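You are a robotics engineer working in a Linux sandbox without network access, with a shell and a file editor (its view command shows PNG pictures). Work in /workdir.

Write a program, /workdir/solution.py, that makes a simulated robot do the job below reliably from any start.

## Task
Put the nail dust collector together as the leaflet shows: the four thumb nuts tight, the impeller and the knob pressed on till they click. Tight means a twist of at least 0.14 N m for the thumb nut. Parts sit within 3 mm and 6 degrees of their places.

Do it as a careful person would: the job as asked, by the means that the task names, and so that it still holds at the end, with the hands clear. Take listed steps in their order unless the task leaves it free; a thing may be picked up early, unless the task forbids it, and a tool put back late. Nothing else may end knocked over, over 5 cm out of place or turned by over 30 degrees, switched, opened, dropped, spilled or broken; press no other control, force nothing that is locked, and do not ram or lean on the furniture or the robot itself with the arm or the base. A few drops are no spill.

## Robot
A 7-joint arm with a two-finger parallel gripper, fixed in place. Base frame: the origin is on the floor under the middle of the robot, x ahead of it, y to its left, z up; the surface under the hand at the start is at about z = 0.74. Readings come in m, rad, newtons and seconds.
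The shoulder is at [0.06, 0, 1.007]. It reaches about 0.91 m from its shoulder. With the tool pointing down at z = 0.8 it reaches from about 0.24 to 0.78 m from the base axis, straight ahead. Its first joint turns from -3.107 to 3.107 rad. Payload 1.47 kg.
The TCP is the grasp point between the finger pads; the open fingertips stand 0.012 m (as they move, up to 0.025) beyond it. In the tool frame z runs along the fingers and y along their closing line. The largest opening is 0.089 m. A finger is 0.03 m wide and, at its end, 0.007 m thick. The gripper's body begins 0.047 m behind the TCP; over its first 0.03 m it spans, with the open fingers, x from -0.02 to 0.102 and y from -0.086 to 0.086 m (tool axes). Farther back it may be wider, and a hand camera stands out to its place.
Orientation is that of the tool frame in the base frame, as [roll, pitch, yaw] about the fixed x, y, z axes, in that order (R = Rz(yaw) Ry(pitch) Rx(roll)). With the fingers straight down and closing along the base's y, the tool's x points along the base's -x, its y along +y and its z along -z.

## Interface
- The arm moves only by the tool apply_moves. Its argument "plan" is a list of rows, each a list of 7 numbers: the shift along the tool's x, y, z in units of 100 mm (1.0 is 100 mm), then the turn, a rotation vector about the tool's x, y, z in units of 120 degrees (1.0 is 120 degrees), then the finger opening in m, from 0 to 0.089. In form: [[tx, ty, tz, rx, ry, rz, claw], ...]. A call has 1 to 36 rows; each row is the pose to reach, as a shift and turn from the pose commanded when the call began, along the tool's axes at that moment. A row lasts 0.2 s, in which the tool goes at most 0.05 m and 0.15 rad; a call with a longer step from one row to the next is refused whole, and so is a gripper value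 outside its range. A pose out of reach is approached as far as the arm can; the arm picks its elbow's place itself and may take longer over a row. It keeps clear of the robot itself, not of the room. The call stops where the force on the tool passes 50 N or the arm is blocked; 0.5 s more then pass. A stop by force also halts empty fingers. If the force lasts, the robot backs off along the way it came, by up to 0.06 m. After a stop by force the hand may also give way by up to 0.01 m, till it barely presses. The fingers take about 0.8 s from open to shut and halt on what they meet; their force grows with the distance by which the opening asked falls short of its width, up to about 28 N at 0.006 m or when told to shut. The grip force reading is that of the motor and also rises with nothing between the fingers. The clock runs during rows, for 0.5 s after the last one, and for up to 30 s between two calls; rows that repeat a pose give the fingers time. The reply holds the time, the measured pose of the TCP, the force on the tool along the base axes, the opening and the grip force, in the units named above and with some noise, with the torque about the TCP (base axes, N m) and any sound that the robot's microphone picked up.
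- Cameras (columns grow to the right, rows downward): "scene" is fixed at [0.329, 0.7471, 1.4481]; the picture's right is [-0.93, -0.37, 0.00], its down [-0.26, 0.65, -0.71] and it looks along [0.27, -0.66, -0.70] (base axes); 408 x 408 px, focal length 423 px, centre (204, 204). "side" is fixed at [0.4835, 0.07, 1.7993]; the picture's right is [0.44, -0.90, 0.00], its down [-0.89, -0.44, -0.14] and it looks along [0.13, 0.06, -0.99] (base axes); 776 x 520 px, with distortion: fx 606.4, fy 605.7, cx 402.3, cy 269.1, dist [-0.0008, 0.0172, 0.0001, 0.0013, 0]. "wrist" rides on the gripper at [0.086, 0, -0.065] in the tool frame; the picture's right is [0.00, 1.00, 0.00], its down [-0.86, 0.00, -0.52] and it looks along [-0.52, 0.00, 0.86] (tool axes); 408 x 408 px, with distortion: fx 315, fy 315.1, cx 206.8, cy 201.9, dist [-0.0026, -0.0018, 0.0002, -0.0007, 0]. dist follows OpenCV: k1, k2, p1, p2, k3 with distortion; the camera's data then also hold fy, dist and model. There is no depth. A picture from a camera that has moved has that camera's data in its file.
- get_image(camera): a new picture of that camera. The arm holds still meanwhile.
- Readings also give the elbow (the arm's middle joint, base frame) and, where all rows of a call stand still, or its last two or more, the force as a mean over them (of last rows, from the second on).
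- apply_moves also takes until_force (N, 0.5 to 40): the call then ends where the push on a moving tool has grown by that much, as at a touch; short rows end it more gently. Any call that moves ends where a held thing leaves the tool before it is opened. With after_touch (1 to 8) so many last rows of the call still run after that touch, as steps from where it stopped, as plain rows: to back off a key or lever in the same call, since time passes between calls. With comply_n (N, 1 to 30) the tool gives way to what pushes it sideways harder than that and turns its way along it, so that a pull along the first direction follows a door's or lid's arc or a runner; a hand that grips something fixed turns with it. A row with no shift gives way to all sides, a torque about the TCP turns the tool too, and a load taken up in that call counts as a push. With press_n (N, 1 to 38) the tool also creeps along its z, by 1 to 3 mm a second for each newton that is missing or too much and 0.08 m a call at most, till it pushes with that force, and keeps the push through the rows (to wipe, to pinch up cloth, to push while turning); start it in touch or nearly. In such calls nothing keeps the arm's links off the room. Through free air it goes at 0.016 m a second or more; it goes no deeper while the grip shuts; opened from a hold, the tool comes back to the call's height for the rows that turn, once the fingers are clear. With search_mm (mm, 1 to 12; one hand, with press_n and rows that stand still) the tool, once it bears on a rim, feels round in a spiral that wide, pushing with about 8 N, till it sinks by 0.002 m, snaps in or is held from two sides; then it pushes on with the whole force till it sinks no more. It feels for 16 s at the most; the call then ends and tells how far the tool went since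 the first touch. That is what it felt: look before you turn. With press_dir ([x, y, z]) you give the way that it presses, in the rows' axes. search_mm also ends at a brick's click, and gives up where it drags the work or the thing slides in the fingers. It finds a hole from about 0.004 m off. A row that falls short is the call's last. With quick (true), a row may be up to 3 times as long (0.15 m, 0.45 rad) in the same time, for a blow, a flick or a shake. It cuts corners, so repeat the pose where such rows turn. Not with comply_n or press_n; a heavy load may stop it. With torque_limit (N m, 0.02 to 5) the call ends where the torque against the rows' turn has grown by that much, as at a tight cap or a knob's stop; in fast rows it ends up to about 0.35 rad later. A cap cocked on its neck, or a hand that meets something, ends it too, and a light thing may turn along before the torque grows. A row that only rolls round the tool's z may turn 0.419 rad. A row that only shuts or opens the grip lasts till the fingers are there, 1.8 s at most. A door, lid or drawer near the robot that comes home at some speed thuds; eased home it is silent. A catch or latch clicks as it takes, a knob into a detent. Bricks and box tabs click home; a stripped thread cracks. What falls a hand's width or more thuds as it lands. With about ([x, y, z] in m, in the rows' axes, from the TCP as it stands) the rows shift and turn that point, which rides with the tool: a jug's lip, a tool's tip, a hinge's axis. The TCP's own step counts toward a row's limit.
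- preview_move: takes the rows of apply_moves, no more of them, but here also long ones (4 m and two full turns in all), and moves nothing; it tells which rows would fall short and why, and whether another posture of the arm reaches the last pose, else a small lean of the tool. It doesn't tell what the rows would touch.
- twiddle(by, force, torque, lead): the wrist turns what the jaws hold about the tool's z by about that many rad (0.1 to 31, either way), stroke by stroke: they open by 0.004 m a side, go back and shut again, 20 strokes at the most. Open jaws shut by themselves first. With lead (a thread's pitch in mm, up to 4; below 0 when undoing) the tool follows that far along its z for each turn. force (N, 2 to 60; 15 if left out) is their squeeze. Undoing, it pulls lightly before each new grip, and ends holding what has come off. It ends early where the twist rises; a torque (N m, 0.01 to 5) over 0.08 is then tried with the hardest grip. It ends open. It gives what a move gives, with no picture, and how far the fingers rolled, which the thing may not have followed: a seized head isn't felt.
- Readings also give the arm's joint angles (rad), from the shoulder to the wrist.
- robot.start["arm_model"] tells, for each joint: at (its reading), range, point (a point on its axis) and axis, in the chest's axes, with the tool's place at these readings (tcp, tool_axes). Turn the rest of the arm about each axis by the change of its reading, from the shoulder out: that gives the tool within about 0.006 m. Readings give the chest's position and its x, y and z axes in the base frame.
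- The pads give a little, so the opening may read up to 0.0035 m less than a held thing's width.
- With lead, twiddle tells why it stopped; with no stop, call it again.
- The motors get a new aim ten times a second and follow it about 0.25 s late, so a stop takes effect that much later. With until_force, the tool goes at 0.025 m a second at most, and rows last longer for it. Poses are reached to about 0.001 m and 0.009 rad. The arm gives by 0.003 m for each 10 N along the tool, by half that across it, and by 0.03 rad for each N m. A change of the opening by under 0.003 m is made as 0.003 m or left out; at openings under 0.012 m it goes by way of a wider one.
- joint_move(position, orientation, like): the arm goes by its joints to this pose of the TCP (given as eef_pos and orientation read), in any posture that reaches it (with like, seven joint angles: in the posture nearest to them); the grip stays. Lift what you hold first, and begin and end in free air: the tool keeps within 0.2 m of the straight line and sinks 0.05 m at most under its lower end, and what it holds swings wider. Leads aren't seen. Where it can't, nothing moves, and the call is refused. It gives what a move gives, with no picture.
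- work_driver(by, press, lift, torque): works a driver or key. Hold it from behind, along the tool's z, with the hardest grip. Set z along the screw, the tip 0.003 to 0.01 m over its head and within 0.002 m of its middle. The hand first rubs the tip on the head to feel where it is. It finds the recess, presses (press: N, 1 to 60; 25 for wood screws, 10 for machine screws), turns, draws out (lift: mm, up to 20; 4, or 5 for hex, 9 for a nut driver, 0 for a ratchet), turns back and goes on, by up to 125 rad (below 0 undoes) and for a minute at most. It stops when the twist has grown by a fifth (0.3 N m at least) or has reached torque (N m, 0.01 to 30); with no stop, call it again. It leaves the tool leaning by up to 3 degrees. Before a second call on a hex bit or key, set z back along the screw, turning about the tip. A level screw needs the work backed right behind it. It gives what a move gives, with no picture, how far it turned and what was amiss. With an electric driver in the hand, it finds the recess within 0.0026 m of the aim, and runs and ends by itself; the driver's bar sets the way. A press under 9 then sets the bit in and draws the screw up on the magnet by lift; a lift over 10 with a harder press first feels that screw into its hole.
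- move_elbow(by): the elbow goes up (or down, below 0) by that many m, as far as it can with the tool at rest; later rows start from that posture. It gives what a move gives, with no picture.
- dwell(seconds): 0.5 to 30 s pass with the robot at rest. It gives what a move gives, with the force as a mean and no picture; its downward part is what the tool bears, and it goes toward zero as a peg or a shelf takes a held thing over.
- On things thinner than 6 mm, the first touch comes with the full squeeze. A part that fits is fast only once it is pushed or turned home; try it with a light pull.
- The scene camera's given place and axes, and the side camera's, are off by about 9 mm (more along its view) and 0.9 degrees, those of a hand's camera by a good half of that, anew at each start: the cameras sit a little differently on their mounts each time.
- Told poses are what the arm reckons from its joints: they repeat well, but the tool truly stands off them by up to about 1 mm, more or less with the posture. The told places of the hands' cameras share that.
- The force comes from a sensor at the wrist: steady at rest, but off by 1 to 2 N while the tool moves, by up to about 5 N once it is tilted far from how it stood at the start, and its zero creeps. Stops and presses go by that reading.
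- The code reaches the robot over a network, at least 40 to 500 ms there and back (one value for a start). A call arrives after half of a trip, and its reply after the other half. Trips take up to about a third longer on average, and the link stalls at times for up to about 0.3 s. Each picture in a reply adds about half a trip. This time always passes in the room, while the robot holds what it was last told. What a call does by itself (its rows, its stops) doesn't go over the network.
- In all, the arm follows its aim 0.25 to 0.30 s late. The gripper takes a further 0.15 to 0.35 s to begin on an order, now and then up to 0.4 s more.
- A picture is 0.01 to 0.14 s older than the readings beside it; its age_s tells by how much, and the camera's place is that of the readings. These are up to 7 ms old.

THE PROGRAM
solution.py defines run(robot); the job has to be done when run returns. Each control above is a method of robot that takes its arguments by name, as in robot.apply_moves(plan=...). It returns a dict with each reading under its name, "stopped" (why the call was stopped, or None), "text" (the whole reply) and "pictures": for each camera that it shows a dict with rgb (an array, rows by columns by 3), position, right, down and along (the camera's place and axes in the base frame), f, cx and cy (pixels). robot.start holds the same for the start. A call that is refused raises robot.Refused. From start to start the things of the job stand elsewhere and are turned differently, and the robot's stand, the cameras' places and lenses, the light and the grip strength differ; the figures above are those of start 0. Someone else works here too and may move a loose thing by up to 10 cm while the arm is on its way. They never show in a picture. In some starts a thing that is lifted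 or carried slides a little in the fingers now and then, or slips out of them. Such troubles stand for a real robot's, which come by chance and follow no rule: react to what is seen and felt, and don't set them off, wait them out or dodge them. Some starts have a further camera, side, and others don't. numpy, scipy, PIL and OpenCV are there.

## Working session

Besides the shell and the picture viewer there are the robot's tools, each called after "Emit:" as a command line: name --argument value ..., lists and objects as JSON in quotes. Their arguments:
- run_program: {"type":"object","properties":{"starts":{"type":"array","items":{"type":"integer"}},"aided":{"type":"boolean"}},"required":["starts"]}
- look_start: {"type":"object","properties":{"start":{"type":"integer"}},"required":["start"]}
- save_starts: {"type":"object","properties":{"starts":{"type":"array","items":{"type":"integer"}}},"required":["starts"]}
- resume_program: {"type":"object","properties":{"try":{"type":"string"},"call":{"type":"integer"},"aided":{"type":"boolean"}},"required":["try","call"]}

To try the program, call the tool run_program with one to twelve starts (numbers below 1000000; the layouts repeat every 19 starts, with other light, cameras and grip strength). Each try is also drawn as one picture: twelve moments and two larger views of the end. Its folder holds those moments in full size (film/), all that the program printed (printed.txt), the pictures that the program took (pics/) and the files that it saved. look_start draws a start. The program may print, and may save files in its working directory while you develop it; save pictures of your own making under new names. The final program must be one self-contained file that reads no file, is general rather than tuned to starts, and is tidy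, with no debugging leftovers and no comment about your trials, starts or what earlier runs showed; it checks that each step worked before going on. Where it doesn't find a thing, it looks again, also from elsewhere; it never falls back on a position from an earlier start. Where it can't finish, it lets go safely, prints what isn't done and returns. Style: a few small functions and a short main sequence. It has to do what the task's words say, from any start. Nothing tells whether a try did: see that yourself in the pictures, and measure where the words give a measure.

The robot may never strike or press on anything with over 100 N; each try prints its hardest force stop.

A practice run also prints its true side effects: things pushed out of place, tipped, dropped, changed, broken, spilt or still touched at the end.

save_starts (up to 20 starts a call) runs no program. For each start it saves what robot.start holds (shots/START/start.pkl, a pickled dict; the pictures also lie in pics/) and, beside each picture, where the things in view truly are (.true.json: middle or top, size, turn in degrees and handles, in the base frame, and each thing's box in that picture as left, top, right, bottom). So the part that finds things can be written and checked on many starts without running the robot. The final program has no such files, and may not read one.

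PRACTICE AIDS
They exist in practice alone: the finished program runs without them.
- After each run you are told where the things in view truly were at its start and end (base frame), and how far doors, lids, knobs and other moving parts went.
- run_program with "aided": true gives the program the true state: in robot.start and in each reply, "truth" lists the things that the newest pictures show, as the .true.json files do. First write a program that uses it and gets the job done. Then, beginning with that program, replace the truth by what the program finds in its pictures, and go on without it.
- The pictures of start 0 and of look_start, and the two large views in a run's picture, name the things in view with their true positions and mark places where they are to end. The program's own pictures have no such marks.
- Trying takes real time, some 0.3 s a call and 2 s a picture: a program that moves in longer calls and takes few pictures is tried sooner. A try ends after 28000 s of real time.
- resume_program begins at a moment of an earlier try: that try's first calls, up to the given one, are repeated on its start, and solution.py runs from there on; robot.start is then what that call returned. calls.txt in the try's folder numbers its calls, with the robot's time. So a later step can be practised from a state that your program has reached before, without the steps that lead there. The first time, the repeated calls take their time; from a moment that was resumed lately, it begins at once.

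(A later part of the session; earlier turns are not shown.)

View /workdir/v/c.png

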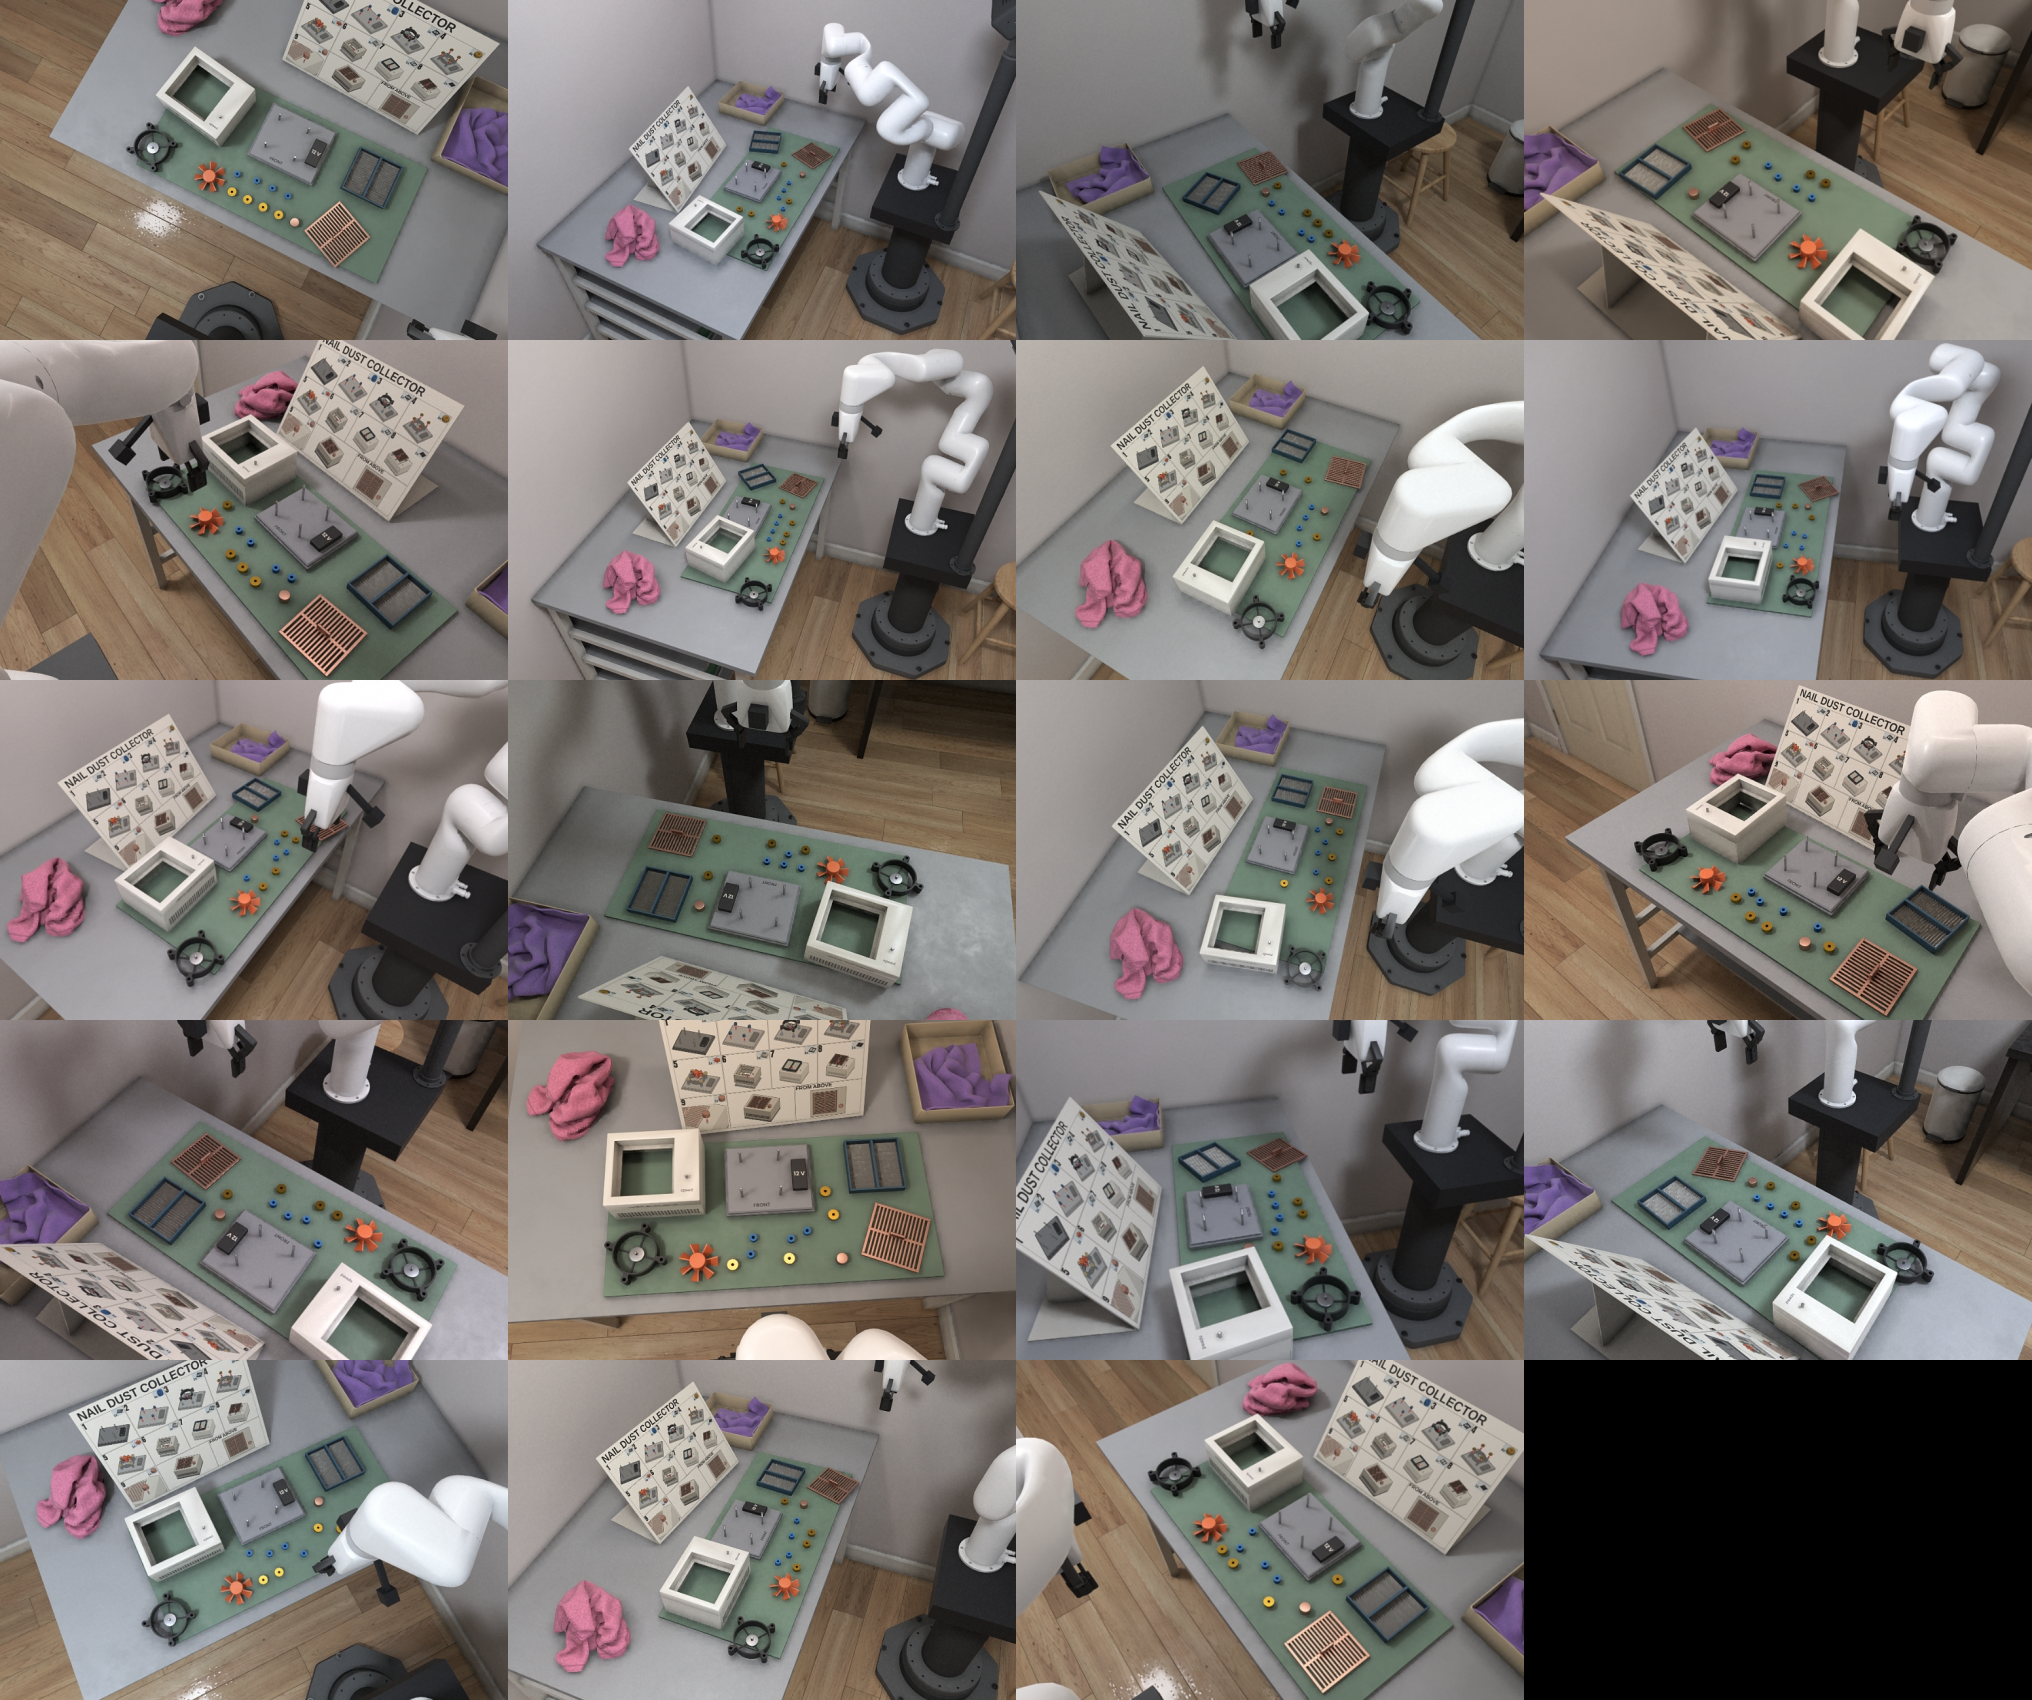

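```bash
cd /workdir; python3 -c "
import cv2,numpy as np,json,pickle,glob
seen=set()
for i in range(19):
    T={}
    for f in glob.glob(f'shots/{i}/pics/*.true.json'):
        for t in json.load(open(f))['things']:
            T[(t['name'],tuple(t['centre']))]=t
            if t['name'] not in seen: seen.add(t['name']); print(i,t)
for i in range(19):
    T={}
    for f in glob.glob(f'shots/{i}/pics/*.true.json'):
        for t in json.load(open(f))['things']:
            T[(t['name'],tuple(t['centre']))]=t
    R={}
    for k,t in T.items():
        r=np.hypot(k[1][0]-.06,k[1][1]); n=k[0].split()[-1]
        R[n]=max(R.get(n,0),r)
    print(i,' '.join(f'{n}:{r:.3f}' for n,r in sorted(R.items())), [ (t['tilt'],t['foot_top_z']) for k,t in T.items() if t['tilt'] or t['foot_top_z'][0]==.745])
"
```

```text
0 {'name': 'damper sleeve', 'centre': [0.581, 0.196, 0.754], 'size': [0.016, 0.016, 0.012], 'yaw': -84.0, 'tilt': 0, 'foot_top_z': [0.748, 0.76]}
0 {'name': 'fan frame', 'centre': [0.545, 0.429, 0.76], 'size': [0.097, 0.097, 0.025], 'yaw': -11.0, 'tilt': 0, 'foot_top_z': [0.748, 0.773]}
0 {'name': 'collector cover', 'centre': [0.722, 0.35, 0.799], 'size': [0.19, 0.16, 0.103], 'yaw': -100.0, 'tilt': 0, 'foot_top_z': [0.748, 0.851]}
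0 {'name': 'pleated filter', 'centre': [0.728, -0.123, 0.758], 'size': [0.122, 0.122, 0.02], 'yaw': -90.0, 'tilt': 0, 'foot_top_z': [0.748, 0.768], 'box': [273, 258, 370, 323]}
0 {'name': 'intake grille', 'centre': [0.556, -0.105, 0.758], 'size': [0.122, 0.122, 0.02], 'yaw': -114.0, 'tilt': 0, 'foot_top_z': [0.748, 0.768], 'box': [290, 133, 415, 244]}
0 {'name': 'thumb nut', 'centre': [0.533, 0.187, 0.754], 'size': [0.022, 0.022, 0.012], 'yaw': -90.0, 'tilt': 0, 'foot_top_z': [0.748, 0.76]}
0 {'name': 'impeller', 'centre': [0.543, 0.257, 0.761], 'size': [0.079, 0.081, 0.027], 'yaw': -90.0, 'tilt': 0, 'foot_top_z': [0.748, 0.775]}
0 {'name': 'speed knob', 'centre': [0.534, 0.007, 0.756], 'size': [0.024, 0.024, 0.017], 'yaw': 2.0, 'tilt': 0, 'foot_top_z': [0.748, 0.765]}
1 {'name': 'collector work board', 'centre': [0.553, 0.302, 0.744], 'size': [0.7, 0.335, 0.008], 'yaw': -90.0, 'tilt': 0, 'foot_top_z': [0.74, 0.748], 'box': [187, 26, 415, 297]}
1 {'name': 'collector base', 'centre': [0.618, 0.302, 0.782], 'size': [0.19, 0.16, 0.068], 'yaw': -90.0, 'tilt': 0, 'foot_top_z': [0.748, 0.816], 'box': [381, 199, 415, 294]}
0 cover:0.749 filter:0.679 frame:0.648 grille:0.507 impeller:0.547 knob:0.474 nut:0.509 sleeve:0.557 []
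1 base:0.634 board:0.578 cover:0.839 filter:0.625 frame:0.708 grille:0.416 impeller:0.596 knob:0.440 nut:0.703 sleeve:0.549 []
2 cover:0.897 filter:0.705 frame:0.833 grille:0.518 impeller:0.702 knob:0.594 nut:0.651 sleeve:0.683 []
3 board:0.626 cover:0.860 filter:0.701 frame:0.731 grille:0.505 impeller:0.746 knob:0.694 nut:0.555 sleeve:0.601 [(3, [0.74, 0.856])]
4 base:0.627 board:0.564 cover:0.729 filter:0.633 frame:0.634 grille:0.463 impeller:0.531 knob:0.450 nut:0.593 sleeve:0.534 []
5 cover:0.782 filter:0.701 frame:0.733 grille:0.520 impeller:0.601 knob:0.506 nut:0.553 sleeve:0.601 []
6 cover:0.775 filter:0.711 frame:0.704 grille:0.496 impeller:0.590 knob:0.495 nut:0.709 sleeve:0.562 []
7 cover:0.729 filter:0.633 frame:0.595 grille:0.440 impeller:0.531 knob:0.453 nut:0.599 sleeve:0.551 []
8 base:0.593 board:0.533 cover:0.717 filter:0.622 frame:0.667 grille:0.369 impeller:0.524 knob:0.557 nut:0.471 sleeve:0.515 []
9 base:0.705 board:0.644 cover:0.843 filter:0.678 frame:0.762 grille:0.497 impeller:0.662 knob:0.699 nut:0.614 sleeve:0.626 []
10 cover:0.734 filter:0.642 frame:0.625 grille:0.482 impeller:0.504 knob:0.473 nut:0.597 sleeve:0.501 [(8, [0.74, 0.78])]
11 base:0.612 board:0.554 cover:0.763 filter:0.596 frame:0.718 grille:0.413 impeller:0.593 knob:0.419 nut:0.528 sleeve:0.545 []
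12 base:0.567 board:0.503 cover:0.684 filter:0.593 frame:0.548 grille:0.445 impeller:0.461 knob:0.522 nut:0.470 sleeve:0.494 []
13 board:0.612 cover:0.772 filter:0.683 frame:0.669 grille:0.524 impeller:0.572 knob:0.472 nut:0.623 sleeve:0.562 []
14 base:0.688 board:0.626 cover:0.849 filter:0.663 frame:0.697 grille:0.476 impeller:0.601 knob:0.697 nut:0.644 sleeve:0.618 []
15 base:0.675 board:0.612 cover:0.789 filter:0.673 frame:0.683 grille:0.492 impeller:0.572 knob:0.496 nut:0.674 sleeve:0.579 []
16 base:0.666 board:0.602 cover:0.748 filter:0.691 frame:0.656 grille:0.515 impeller:0.547 knob:0.599 nut:0.534 sleeve:0.583 [(2, [0.745, 0.77])]
17 cover:0.772 filter:0.645 frame:0.699 grille:0.485 impeller:0.572 knob:0.530 nut:0.590 sleeve:0.579 []
18 cover:0.782 filter:0.582 frame:0.762 grille:0.418 impeller:0.596 knob:0.462 nut:0.559 sleeve:0.599 []
```

Emit:
look_start --start 2

```text
t: 0.0
eef_pos: [0.4569, -0.0764, 1.0959]
orientation: [3.141, 0.0, -3.14]
wrist_force: [0.0, 0.0, 0.0]
torque: [0.0, 0.0, 0.0]
gripper_width: 0.0889
grip_force: 0.1
joint angles: [-1.716, -0.757, 1.016, 1.883, 0.628, 1.691, 2.377]
elbow: [0.1301, 0.173, 1.2389]
chest position: [0.0002, 0.0, 1.007]
chest axes: [[1.0, 0.0004, 0.0], [-0.0004, 1.0, 0.0], [0.0, 0.0, 1.0]]
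pictures: runs/002_start2/pics/000_scene.png, runs/002_start2/pics/000_wrist.png, runs/002_start2/pics/000_side.png
```

```bash
cd /workdir; python3 -c "
import cv2,numpy as np
a=cv2.imread('runs/002_start2/pics/000_scene.png');b=cv2.imread('runs/002_start2/pics/000_wrist.png')
cv2.imwrite('v/a.png',cv2.resize(np.hstack([a,b]),None,fx=2,fy=2,interpolation=cv2.INTER_CUBIC))
"; ls -R runs
```

```text
runs:
002_start2

runs/002_start2:
pics

runs/002_start2/pics:
000_scene.json
000_scene.png
000_side.json
000_side.png
000_wrist.json
000_wrist.png
```

View /workdir/v/a.png

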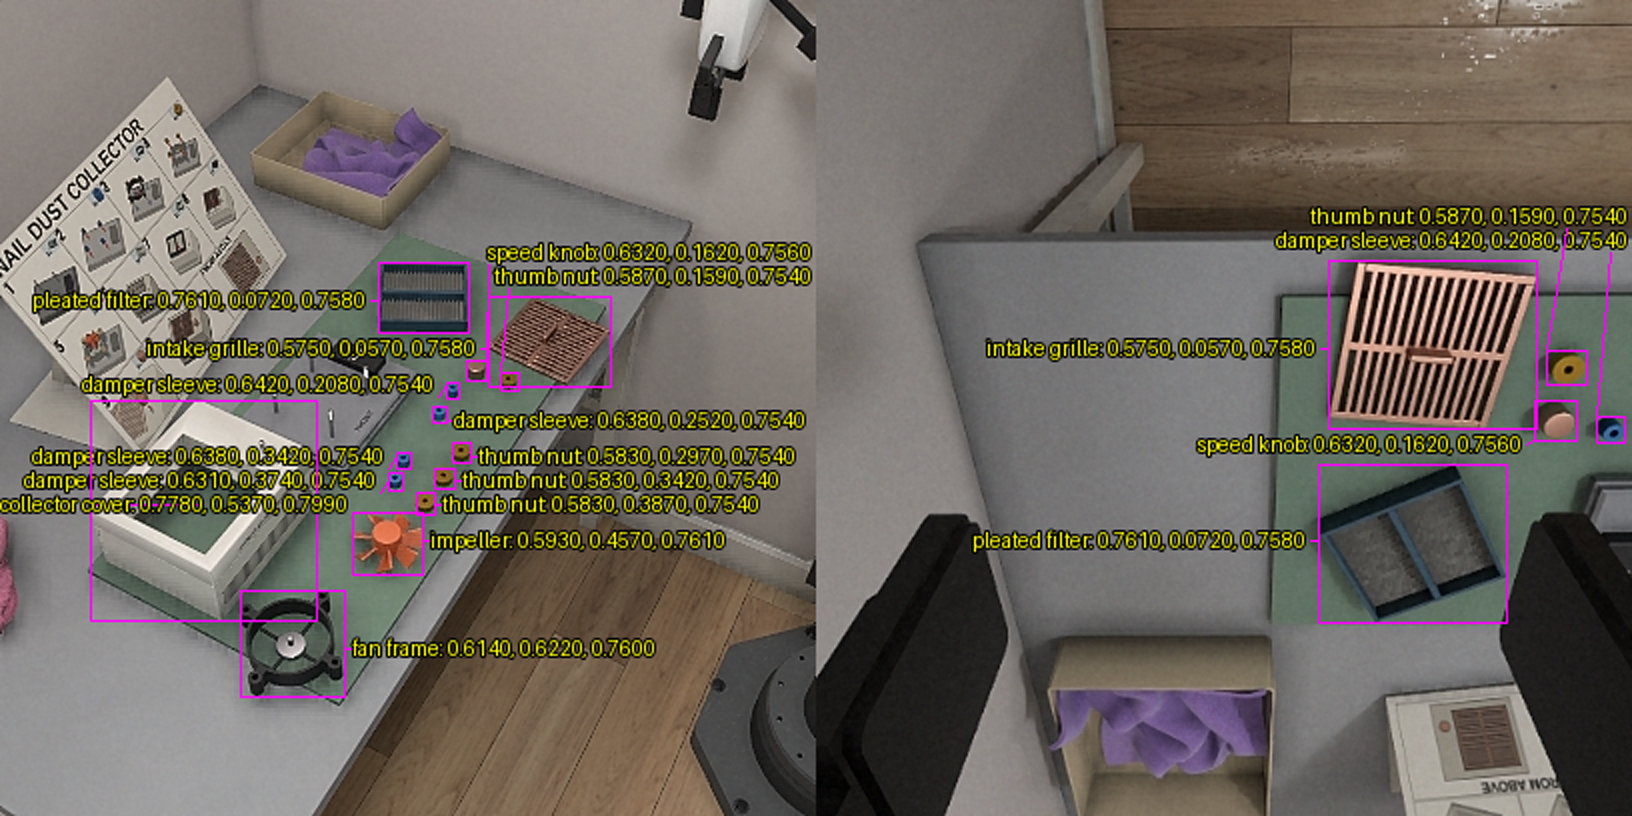

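```bash
cd /workdir; mkdir -p dev; cat > dev/lib0.py <<'EOF'
import numpy as np, cv2, pickle, time
from scipy.spatial.transform import Rotation as Rot
DOWN = np.diag([-1., 1., -1.])
def rz(a): return Rot.from_euler('z', a).as_matrix()
def ry(a): return Rot.from_euler('y', a).as_matrix()
def rx(a): return Rot.from_euler('x', a).as_matrix()
def tool(yaw=0., pitch=0.):
    """pitch>0: fingers lean outward (towards +x before yaw)"""
    return rz(np.radians(yaw)) @ ry(-np.radians(pitch)) @ DOWN
CAM = np.array([0.086, 0, -0.065]); ALONG = np.array([-0.517, 0, 0.856])
class A:
    def __init__(s, robot):
        s.r = robot; s.claw = 0.089; s.log = []; s.take(robot.start); s.claw = min(.089, robot.start['gripper_width'])
        if robot.start['grip_force'] > 8: s.claw = 0
    def take(s, o):
        s.o = o; s.p = np.array(o['eef_pos']); s.R = Rot.from_euler('xyz', o['orientation']).as_matrix(); return o
    def go(s, p, R=None, claw=None, step=0.04, rstep=0.13, hold=0, **kw):
        R = s.R if R is None else R
        if claw is not None: s.claw = claw
        p = np.array(p, float)
        while True:
            d = s.R.T @ (p - s.p); w = Rot.from_matrix(s.R.T @ R).as_rotvec()
            n = max(1, int(np.ceil(max(np.linalg.norm(d) / step, np.linalg.norm(w) / rstep))))
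            m = min(n, 36 - hold)
            rows = [list(d * k / n * 10) + list(w * k / n / np.radians(120)) + [s.claw] for k in range(1, m + 1)]
            rows += [rows[-1]] * hold
            o = s.take(s.r.apply_moves(plan=[[float(x) for x in r] for r in rows], **kw))
            if m == n or o['stopped']: return o
    def pic(s, name=''):
        o = s.r.get_image(camera='wrist')
        p = dict(o['pictures']['wrist']); p['p'] = s.p; p['R'] = s.R; p['name'] = name; p['o'] = {k: v for k, v in o.items() if k != 'pictures'}
        s.log.append(p); return p
    def view(s, target, dist, yaw, pitch, name=''):
        R = tool(yaw, pitch)
        p = np.array(target) - R @ (CAM + ALONG * dist)
        o = s.go(p, R)
        if o['stopped']: print('STOP', name, o['stopped'])
        return s.pic(name)
    def save(s): pickle.dump(s.log, open('log.pkl', 'wb'))
def truth(o, name): return [t for t in o.get('truth', []) if name in t['name']]
EOF
cat dev/lib0.py > solution.py; cat >> solution.py <<'EOF'
def run(robot):
    a = A(robot)
    print(robot.start.keys()); print([m for m in dir(robot) if not m.startswith('_')])
    t=time.time()
    o = a.go([0.5, 0.1, 1.05], tool(0, 0))
    print(o['text']); print(o.keys(), o['pictures'].keys(), time.time()-t)
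    t=time.time()
    o = robot.get_image(camera='wrist'); print(o['text'], o.keys(), time.time()-t); print(o.get('truth'))
    print(robot.preview_move(plan=[[-3,0,2,0,0,0,0.089],[-2,0,2,0,0,0,0.089]]))
    a.view([0.85, 0.16, 0.88], 0.30, 0, 15, 'leaflet')
    a.view([0.85, 0.08, 0.88], 0.22, 0, 15, 'leaflet')
    a.view([0.85, 0.24, 0.88], 0.22, 0, 15, 'leaflet')
    B = [0.618, 0.102, 0.77]
    a.view(B, 0.30, 0, -31, 'base')
    a.view(B, 0.25, 0, 0, 'base')
    a.view(B, 0.25, 60, 0, 'base')
    a.view(B, 0.25, -60, 0, 'base')
    a.view([0.649,0.348,0.83], 0.28, 0, -31, 'cover')
    a.view([0.649,0.348,0.83], 0.25, 0, 0, 'cover')
    a.view([0.649,0.348,0.83], 0.25, 70, 0, 'cover')
    a.view([0.458,0.377,0.76], 0.20, 0, -31, 'frame')
    a.view([0.458,0.377,0.76], 0.20, 0, 10, 'frame')
    a.view([0.443,0.257,0.76], 0.17, 0, -31, 'imp')
    a.view([0.443,0.257,0.76], 0.17, 0, 10, 'imp')
    a.view([0.46,0.15,0.76], 0.16, 0, 10, 'nut')
    a.view([0.56,-0.03,0.76], 0.16, 0, 10, 'knob')
    a.view([0.638,-0.133,0.76], 0.20, 0, -31, 'filter')
    a.view([0.638,-0.133,0.76], 0.20, 0, 10, 'filter')
    a.view([0.478,-0.153,0.76], 0.20, 0, -31, 'grille')
    a.view([0.478,-0.153,0.76], 0.20, 0, 10, 'grille')
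    a.save()
EOF
```

```text
(no output)
```

Emit:
run_program --starts '[12]' --aided true

```text
start 12: the program ran to its end; ended at 55 s after 43 calls; force stops 0; side effects: none; picture: runs/003_start12/film.png
truly, at the start (base frame, m): damper sleeve middle [0.496, 0.097, 0.754], turned 144.0 degrees; damper sleeve middle [0.517, 0.188, 0.754], turned -1.0 degrees; damper sleeve middle [0.481, 0.136, 0.754], turned -91.0 degrees; damper sleeve middle [0.488, 0.052, 0.754], turned -90.0 degrees; fan frame middle [0.458, 0.377, 0.76], turned -90.0 degrees; collector cover middle [0.649, 0.348, 0.799], turned -94.0 degrees; pleated filter middle [0.638, -0.133, 0.758], turned -90.0 degrees; intake grille middle [0.478, -0.153, 0.758], turned -97.0 degrees; thumb nut middle [0.433, 0.187, 0.754], turned -90.0 degrees; thumb nut middle [0.433, 0.142, 0.754], turned -90.0 degrees; thumb nut middle [0.528, -0.048, 0.754], turned -40.0 degrees; thumb nut middle [0.445, 0.045, 0.754], turned 174.0 degrees; impeller middle [0.443, 0.257, 0.761], turned -90.0 degrees; speed knob middle [0.581, -0.028, 0.756], turned -20.0 degrees; collector work board middle [0.553, 0.102, 0.744], turned -90.0 degrees; collector base middle [0.618, 0.102, 0.782], turned -90.0 degrees
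truly, at the end (base frame, m): damper sleeve middle [0.496, 0.097, 0.754], turned 144.0 degrees; damper sleeve middle [0.517, 0.188, 0.754], turned -1.0 degrees; damper sleeve middle [0.481, 0.136, 0.754], turned -91.0 degrees; damper sleeve middle [0.488, 0.052, 0.754], turned -90.0 degrees; fan frame middle [0.458, 0.377, 0.76], turned -90.0 degrees; collector cover middle [0.649, 0.348, 0.799], turned -94.0 degrees; pleated filter middle [0.638, -0.133, 0.758], turned -90.0 degrees; intake grille middle [0.478, -0.153, 0.758], turned -97.0 degrees; thumb nut middle [0.433, 0.187, 0.754], turned -90.0 degrees; thumb nut middle [0.433, 0.142, 0.754], turned -90.0 degrees; thumb nut middle [0.528, -0.048, 0.754], turned -40.0 degrees; thumb nut middle [0.445, 0.045, 0.754], turned 174.0 degrees; impeller middle [0.443, 0.257, 0.761], turned -90.0 degrees; speed knob middle [0.581, -0.028, 0.756], turned -20.0 degrees; collector work board middle [0.553, 0.102, 0.744], turned -90.0 degrees; collector base middle [0.618, 0.102, 0.782], turned -90.0 degrees
 pose)', 'would fall short': 'row 1 (row 1: joint 7 at its end (1 is at the shoulder); short by 0.041 m and 0.0 rad; another posture of the arm reaches the last pose)', 'truth': [{'name': 'damper sleeve', 'centre': [0.496, 0.097, 0.754], 'size': [0.016, 0.016, 0.012], 'yaw': 144.0, 'tilt': 0, 'foot_top_z': [0.748, 0.76]}, {'name': 'damper sleeve', 'centre': [0.517, 0.188, 0.754], 'size': [0.016, 0.016, 0.012], 'yaw': -1.0, 'tilt': 0, 'foot_top_z': [0.748, 0.76]}, {'name': 'damper sleeve', 'centre': [0.481, 0.136, 0.754], 'size': [0.016, 0.016, 0.012], 'yaw': -91.0, 'tilt': 0, 'foot_top_z': [0.748, 0.76]}, {'name': 'damper sleeve', 'centre': [0.488, 0.052, 0.754], 'size': [0.016, 0.016, 0.012], 'yaw': -90.0, 'tilt': 0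, 'foot_top_z': [0.748, 0.76]}, {'name': 'fan frame', 'centre': [0.458, 0.377, 0.76], 'size': [0.097, 0.097, 0.025], 'yaw': -90.0, 'tilt': 0, 'foot_top_z': [0.748, 0.773]}, {'name': 'collector cover', 'centre': [0.649, 0.348, 0.799], 'size': [0.19, 0.16, 0.103], 'yaw': -94.0, 'tilt': 0, 'foot_top_z': [0.748, 0.851]}, {'name': 'pleated filter', 'centre': [0.638, -0.133, 0.758], 'size': [0.122, 0.122, 0.02], 'yaw': -90.0, 'tilt': 0, 'foot_top_z': [0.748, 0.768]}, {'name': 'intake grille', 'centre': [0.478, -0.153, 0.758], 'size': [0.122, 0.122, 0.02], 'yaw': -97.0, 'tilt': 0, 'foot_top_z': [0.748, 0.768]}, {'name': 'thumb nut', 'centre': [0.433, 0.187, 0.754], 'size': [0.022, 0.022, 0.012], 'yaw': -90.0, 'tilt': 0, 'foot_top_z': [0.748, 0.76]}, {'name': 'thumb nut', 'centre': [0.433, 0.142, 0.754], 'size': [0.022, 0.022, 0.012], 'yaw': -90.0, 'tilt': 0, 'foot_top_z': [0.748, 0.76]}, {'name': 'thumb nut', 'centre': [0.528, -0.048, 0.754], 'size': [0.022, 0.022, 0.012], 'yaw': -40.0, 'tilt': 0, 'foot_top_z': [0.748, 0.76]}, {'name': 'thumb nut', 'centre': [0.445, 0.045, 0.754], 'size': [0.022, 0.022, 0.012], 'yaw': 174.0, 'tilt': 0, 'foot_top_z': [0.748, 0.76]}, {'name': 'impeller', 'centre': [0.443, 0.257, 0.761], 'size': [0.079, 0.081, 0.027], 'yaw': -90.0, 'tilt': 0, 'foot_top_z': [0.748, 0.775]}, {'name': 'speed knob', 'centre': [0.581, -0.028, 0.756], 'size': [0.024, 0.024, 0.017], 'yaw': -20.0, 'tilt': 0, 'foot_top_z': [0.748, 0.765]}, {'name': 'collector work board', 'centre': [0.553, 0.102, 0.744], 'size': [0.7, 0.335, 0.008], 'yaw': -90.0, 'tilt': 0, 'foot_top_z': [0.74, 0.748]}, {'name': 'collector base', 'centre': [0.618, 0.102, 0.782], 'size': [0.19, 0.16, 0.068], 'yaw': -90.0, 'tilt': 0, 'foot_top_z': [0.748, 0.816]}], 'pictures': {}}
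```

```bash
cd /workdir; ls runs/003_start12 runs/003_start12/pics | head -30; cut -c1-420 runs/003_start12/printed.txt; head -5 runs/003_start12/calls.txt | cut -c1-300
cat > dev/sheet.py <<'EOF'
import sys,pickle,cv2,numpy as np
def sheet(ims,cols,scale,out='v/a.png'):
    ims=[cv2.resize(i,None,fx=scale,fy=scale,interpolation=cv2.INTER_CUBIC if scale>=1 else cv2.INTER_AREA) for i in ims]
    while len(ims)%cols: ims.append(ims[0]*0)
    cv2.imwrite(out,np.vstack([np.hstack(ims[i:i+cols]) for i in range(0,len(ims),cols)]))
if __name__=='__main__':
    L=pickle.load(open(sys.argv[1]+'/log.pkl','rb'))
    idx=eval(sys.argv[2]); ims=[]
    for i in idx:
        if i>=len(L): break
        im=np.ascontiguousarray(L[i]['rgb'][::-1,::-1,::-1]); cv2.putText(im,f"{i} {L[i].get('name','')}",(3,400),0,0.45,(0,255,255),1); ims.append(im)
    sheet(ims,int(sys.argv[3]),float(sys.argv[4]),sys.argv[5] if len(sys.argv)>5 else 'v/a.png')
EOF
python3 dev/sheet.py runs/003_start12 "[1,2]" 2 2.3
```

```text
runs/003_start12:
calls.txt
film
film.png
log.pkl
pics
printed.txt
solution.py

runs/003_start12/pics:
000_scene.json
000_scene.png
000_side.json
000_side.png
000_wrist.json
000_wrist.png
002_wrist.json
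002_wrist.png
006_wrist.json
006_wrist.png
008_wrist.json
008_wrist.png
010_wrist.json
010_wrist.png
013_wrist.json
013_wrist.png
015_wrist.json
015_wrist.png
018_wrist.json
018_wrist.png
dict_keys(['stopped', 'text', 't', 'eef_pos', 'orientation', 'wrist_force', 'torque', 'gripper_width', 'grip_force', 'joint angles', 'elbow', 'chest position', 'chest axes', 'truth', 'pictures', 'arm_model'])
['Refused', 'start']
t: 2.0
eef_pos: [0.4999, 0.1003, 1.0498]
orientation: [-3.14, -0.002, -3.141]
wrist_force: [-0.1, -0.4, 0.4]
torque: [0.07, -0.03, 0.0]
gripper_width: 0.089
grip_force: 0.1
joint angles: [-1.555, -0.916, 1.183, 1.84, 0.831, 1.698, 2.707]
elbow: [0.1051, 0.2211, 1.2011]
joints allow a turn about the tool's z of: [0.524, -6.283]
chest position: [-0.0, 0.0001, 1.007]
chest axes: [[1.0, 0.0, 0.0], [0.0, 1.0, 0.0], [0.0, 0.0, 1.0]]
dict_keys(['stopped', 'text', 't', 'eef_pos', 'orientation', 'wrist_force', 'torque', 'gripper_width', 'grip_force', 'joint angles', 'elbow', "joints allow a turn about the tool's z of", 'chest position', 'chest axes', 'truth', 'pictures']) dict_keys([]) 1.6356041431427002
taken dict_keys(['stopped', 'text', 'taken', 'truth', 'pictures']) 0.6585993766784668
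[{'name': 'damper sleeve', 'centre': [0.496, 0.097, 0.754], 'size': [0.016, 0.016, 0.012], 'yaw': 144.0, 'tilt': 0, 'foot_top_z': [0.748, 0.76]}, {'name': 'damper sleeve', 'centre': [0.517, 0.188, 0.754], 'size': [0.016, 0.016, 0.012], 'yaw': -1.0, 'tilt': 0, 'foot_top_z': [0.748, 0.76]}, {'name': 'damper sleeve', 'centre': [0.481, 0.136, 0.754], 'size': [0.016, 0.016, 0.012], 'yaw': -91.0, 'tilt': 0, 'foot_top_z': [
{'stopped': None, 'text': 'would fall short: row 1 (row 1: joint 7 at its end (1 is at the shoulder); short by 0.041 m and 0.0 rad; another posture of the arm reaches the last pose)', 'would fall short': 'row 1 (row 1: joint 7 at its end (1 is at the shoulder); short by 0.041 m and 0.0 rad; another posture of the arm reaches the last pose)', 'truth': [{'name': 'damper sleeve', 'centre': [0.496, 0.097, 0.754], 'size':
1 2.0 s apply_moves
2 2.4 s get_image
3 2.9 s preview_move
4 5.2 s apply_moves
5 5.5 s get_image
```

View /workdir/v/a.png

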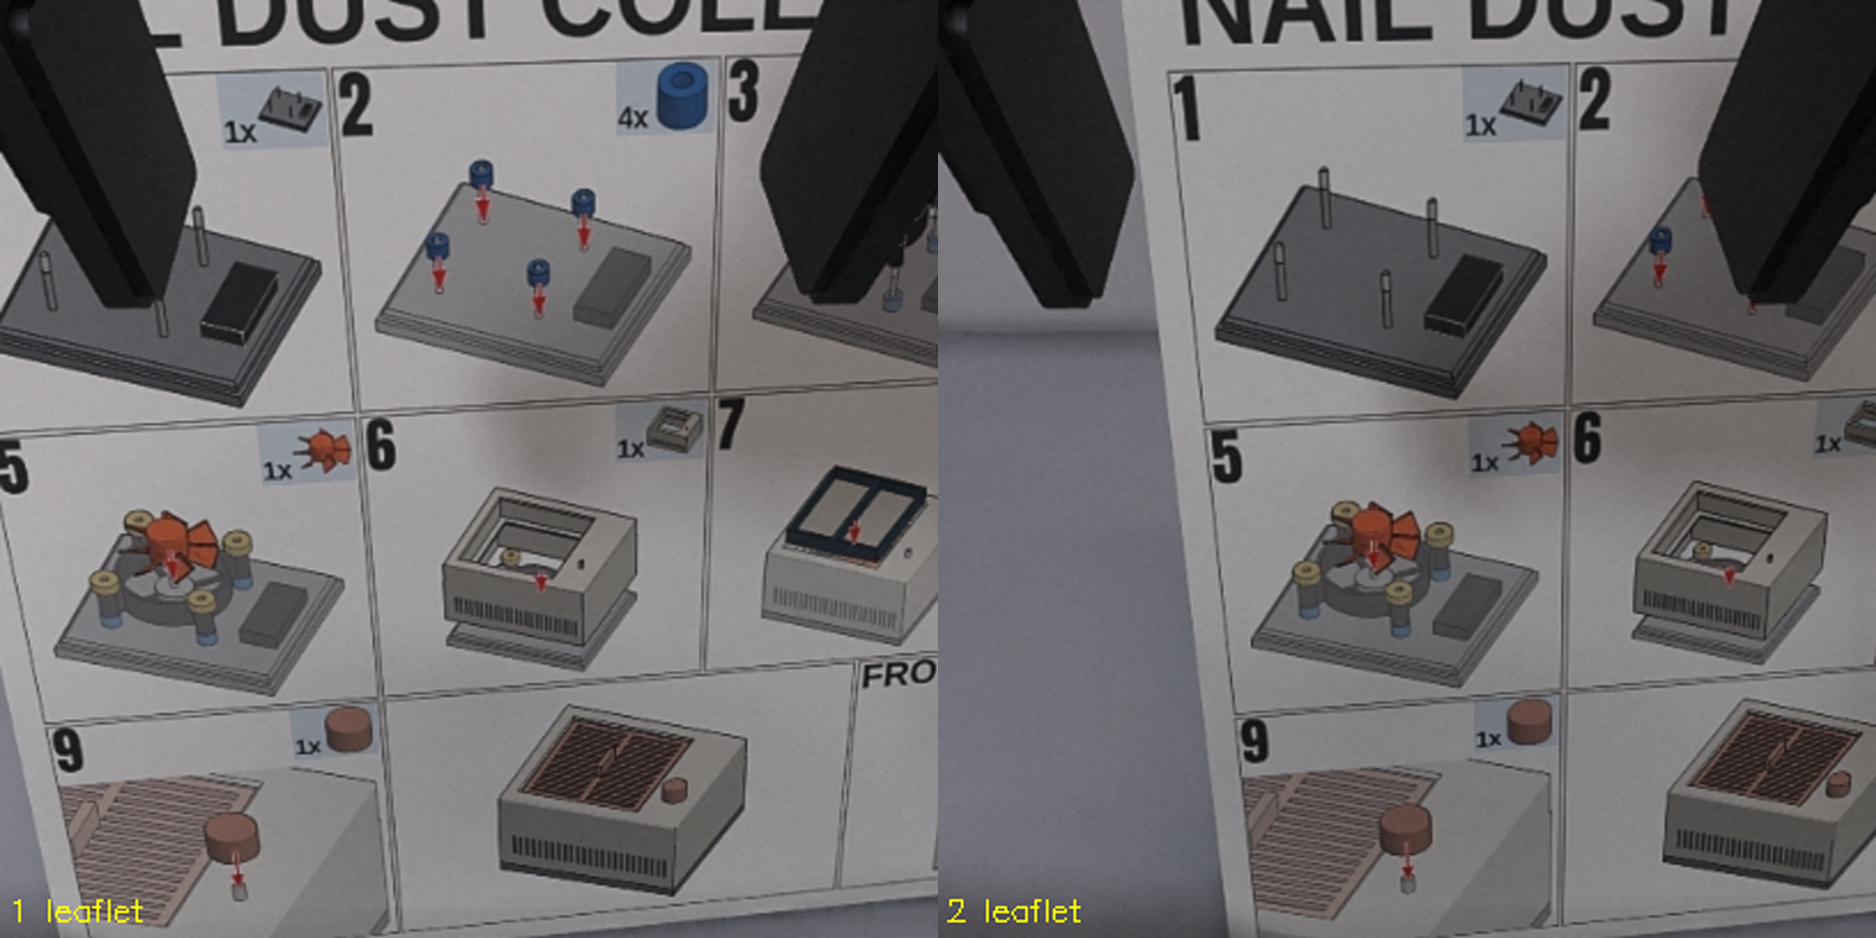

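```bash
cd /workdir; python3 dev/sheet.py runs/003_start12 "[3,4,5,7,8,9]" 3 1.6 v/a.png;  python3 dev/sheet.py runs/003_start12 "[10,11,12,13,14,15]" 3 1.6 v/b.png; python3 dev/sheet.py runs/003_start12 "[16,17,0,18,19,6]" 3 1.6 v/c.png
```

```text
(no output)
```

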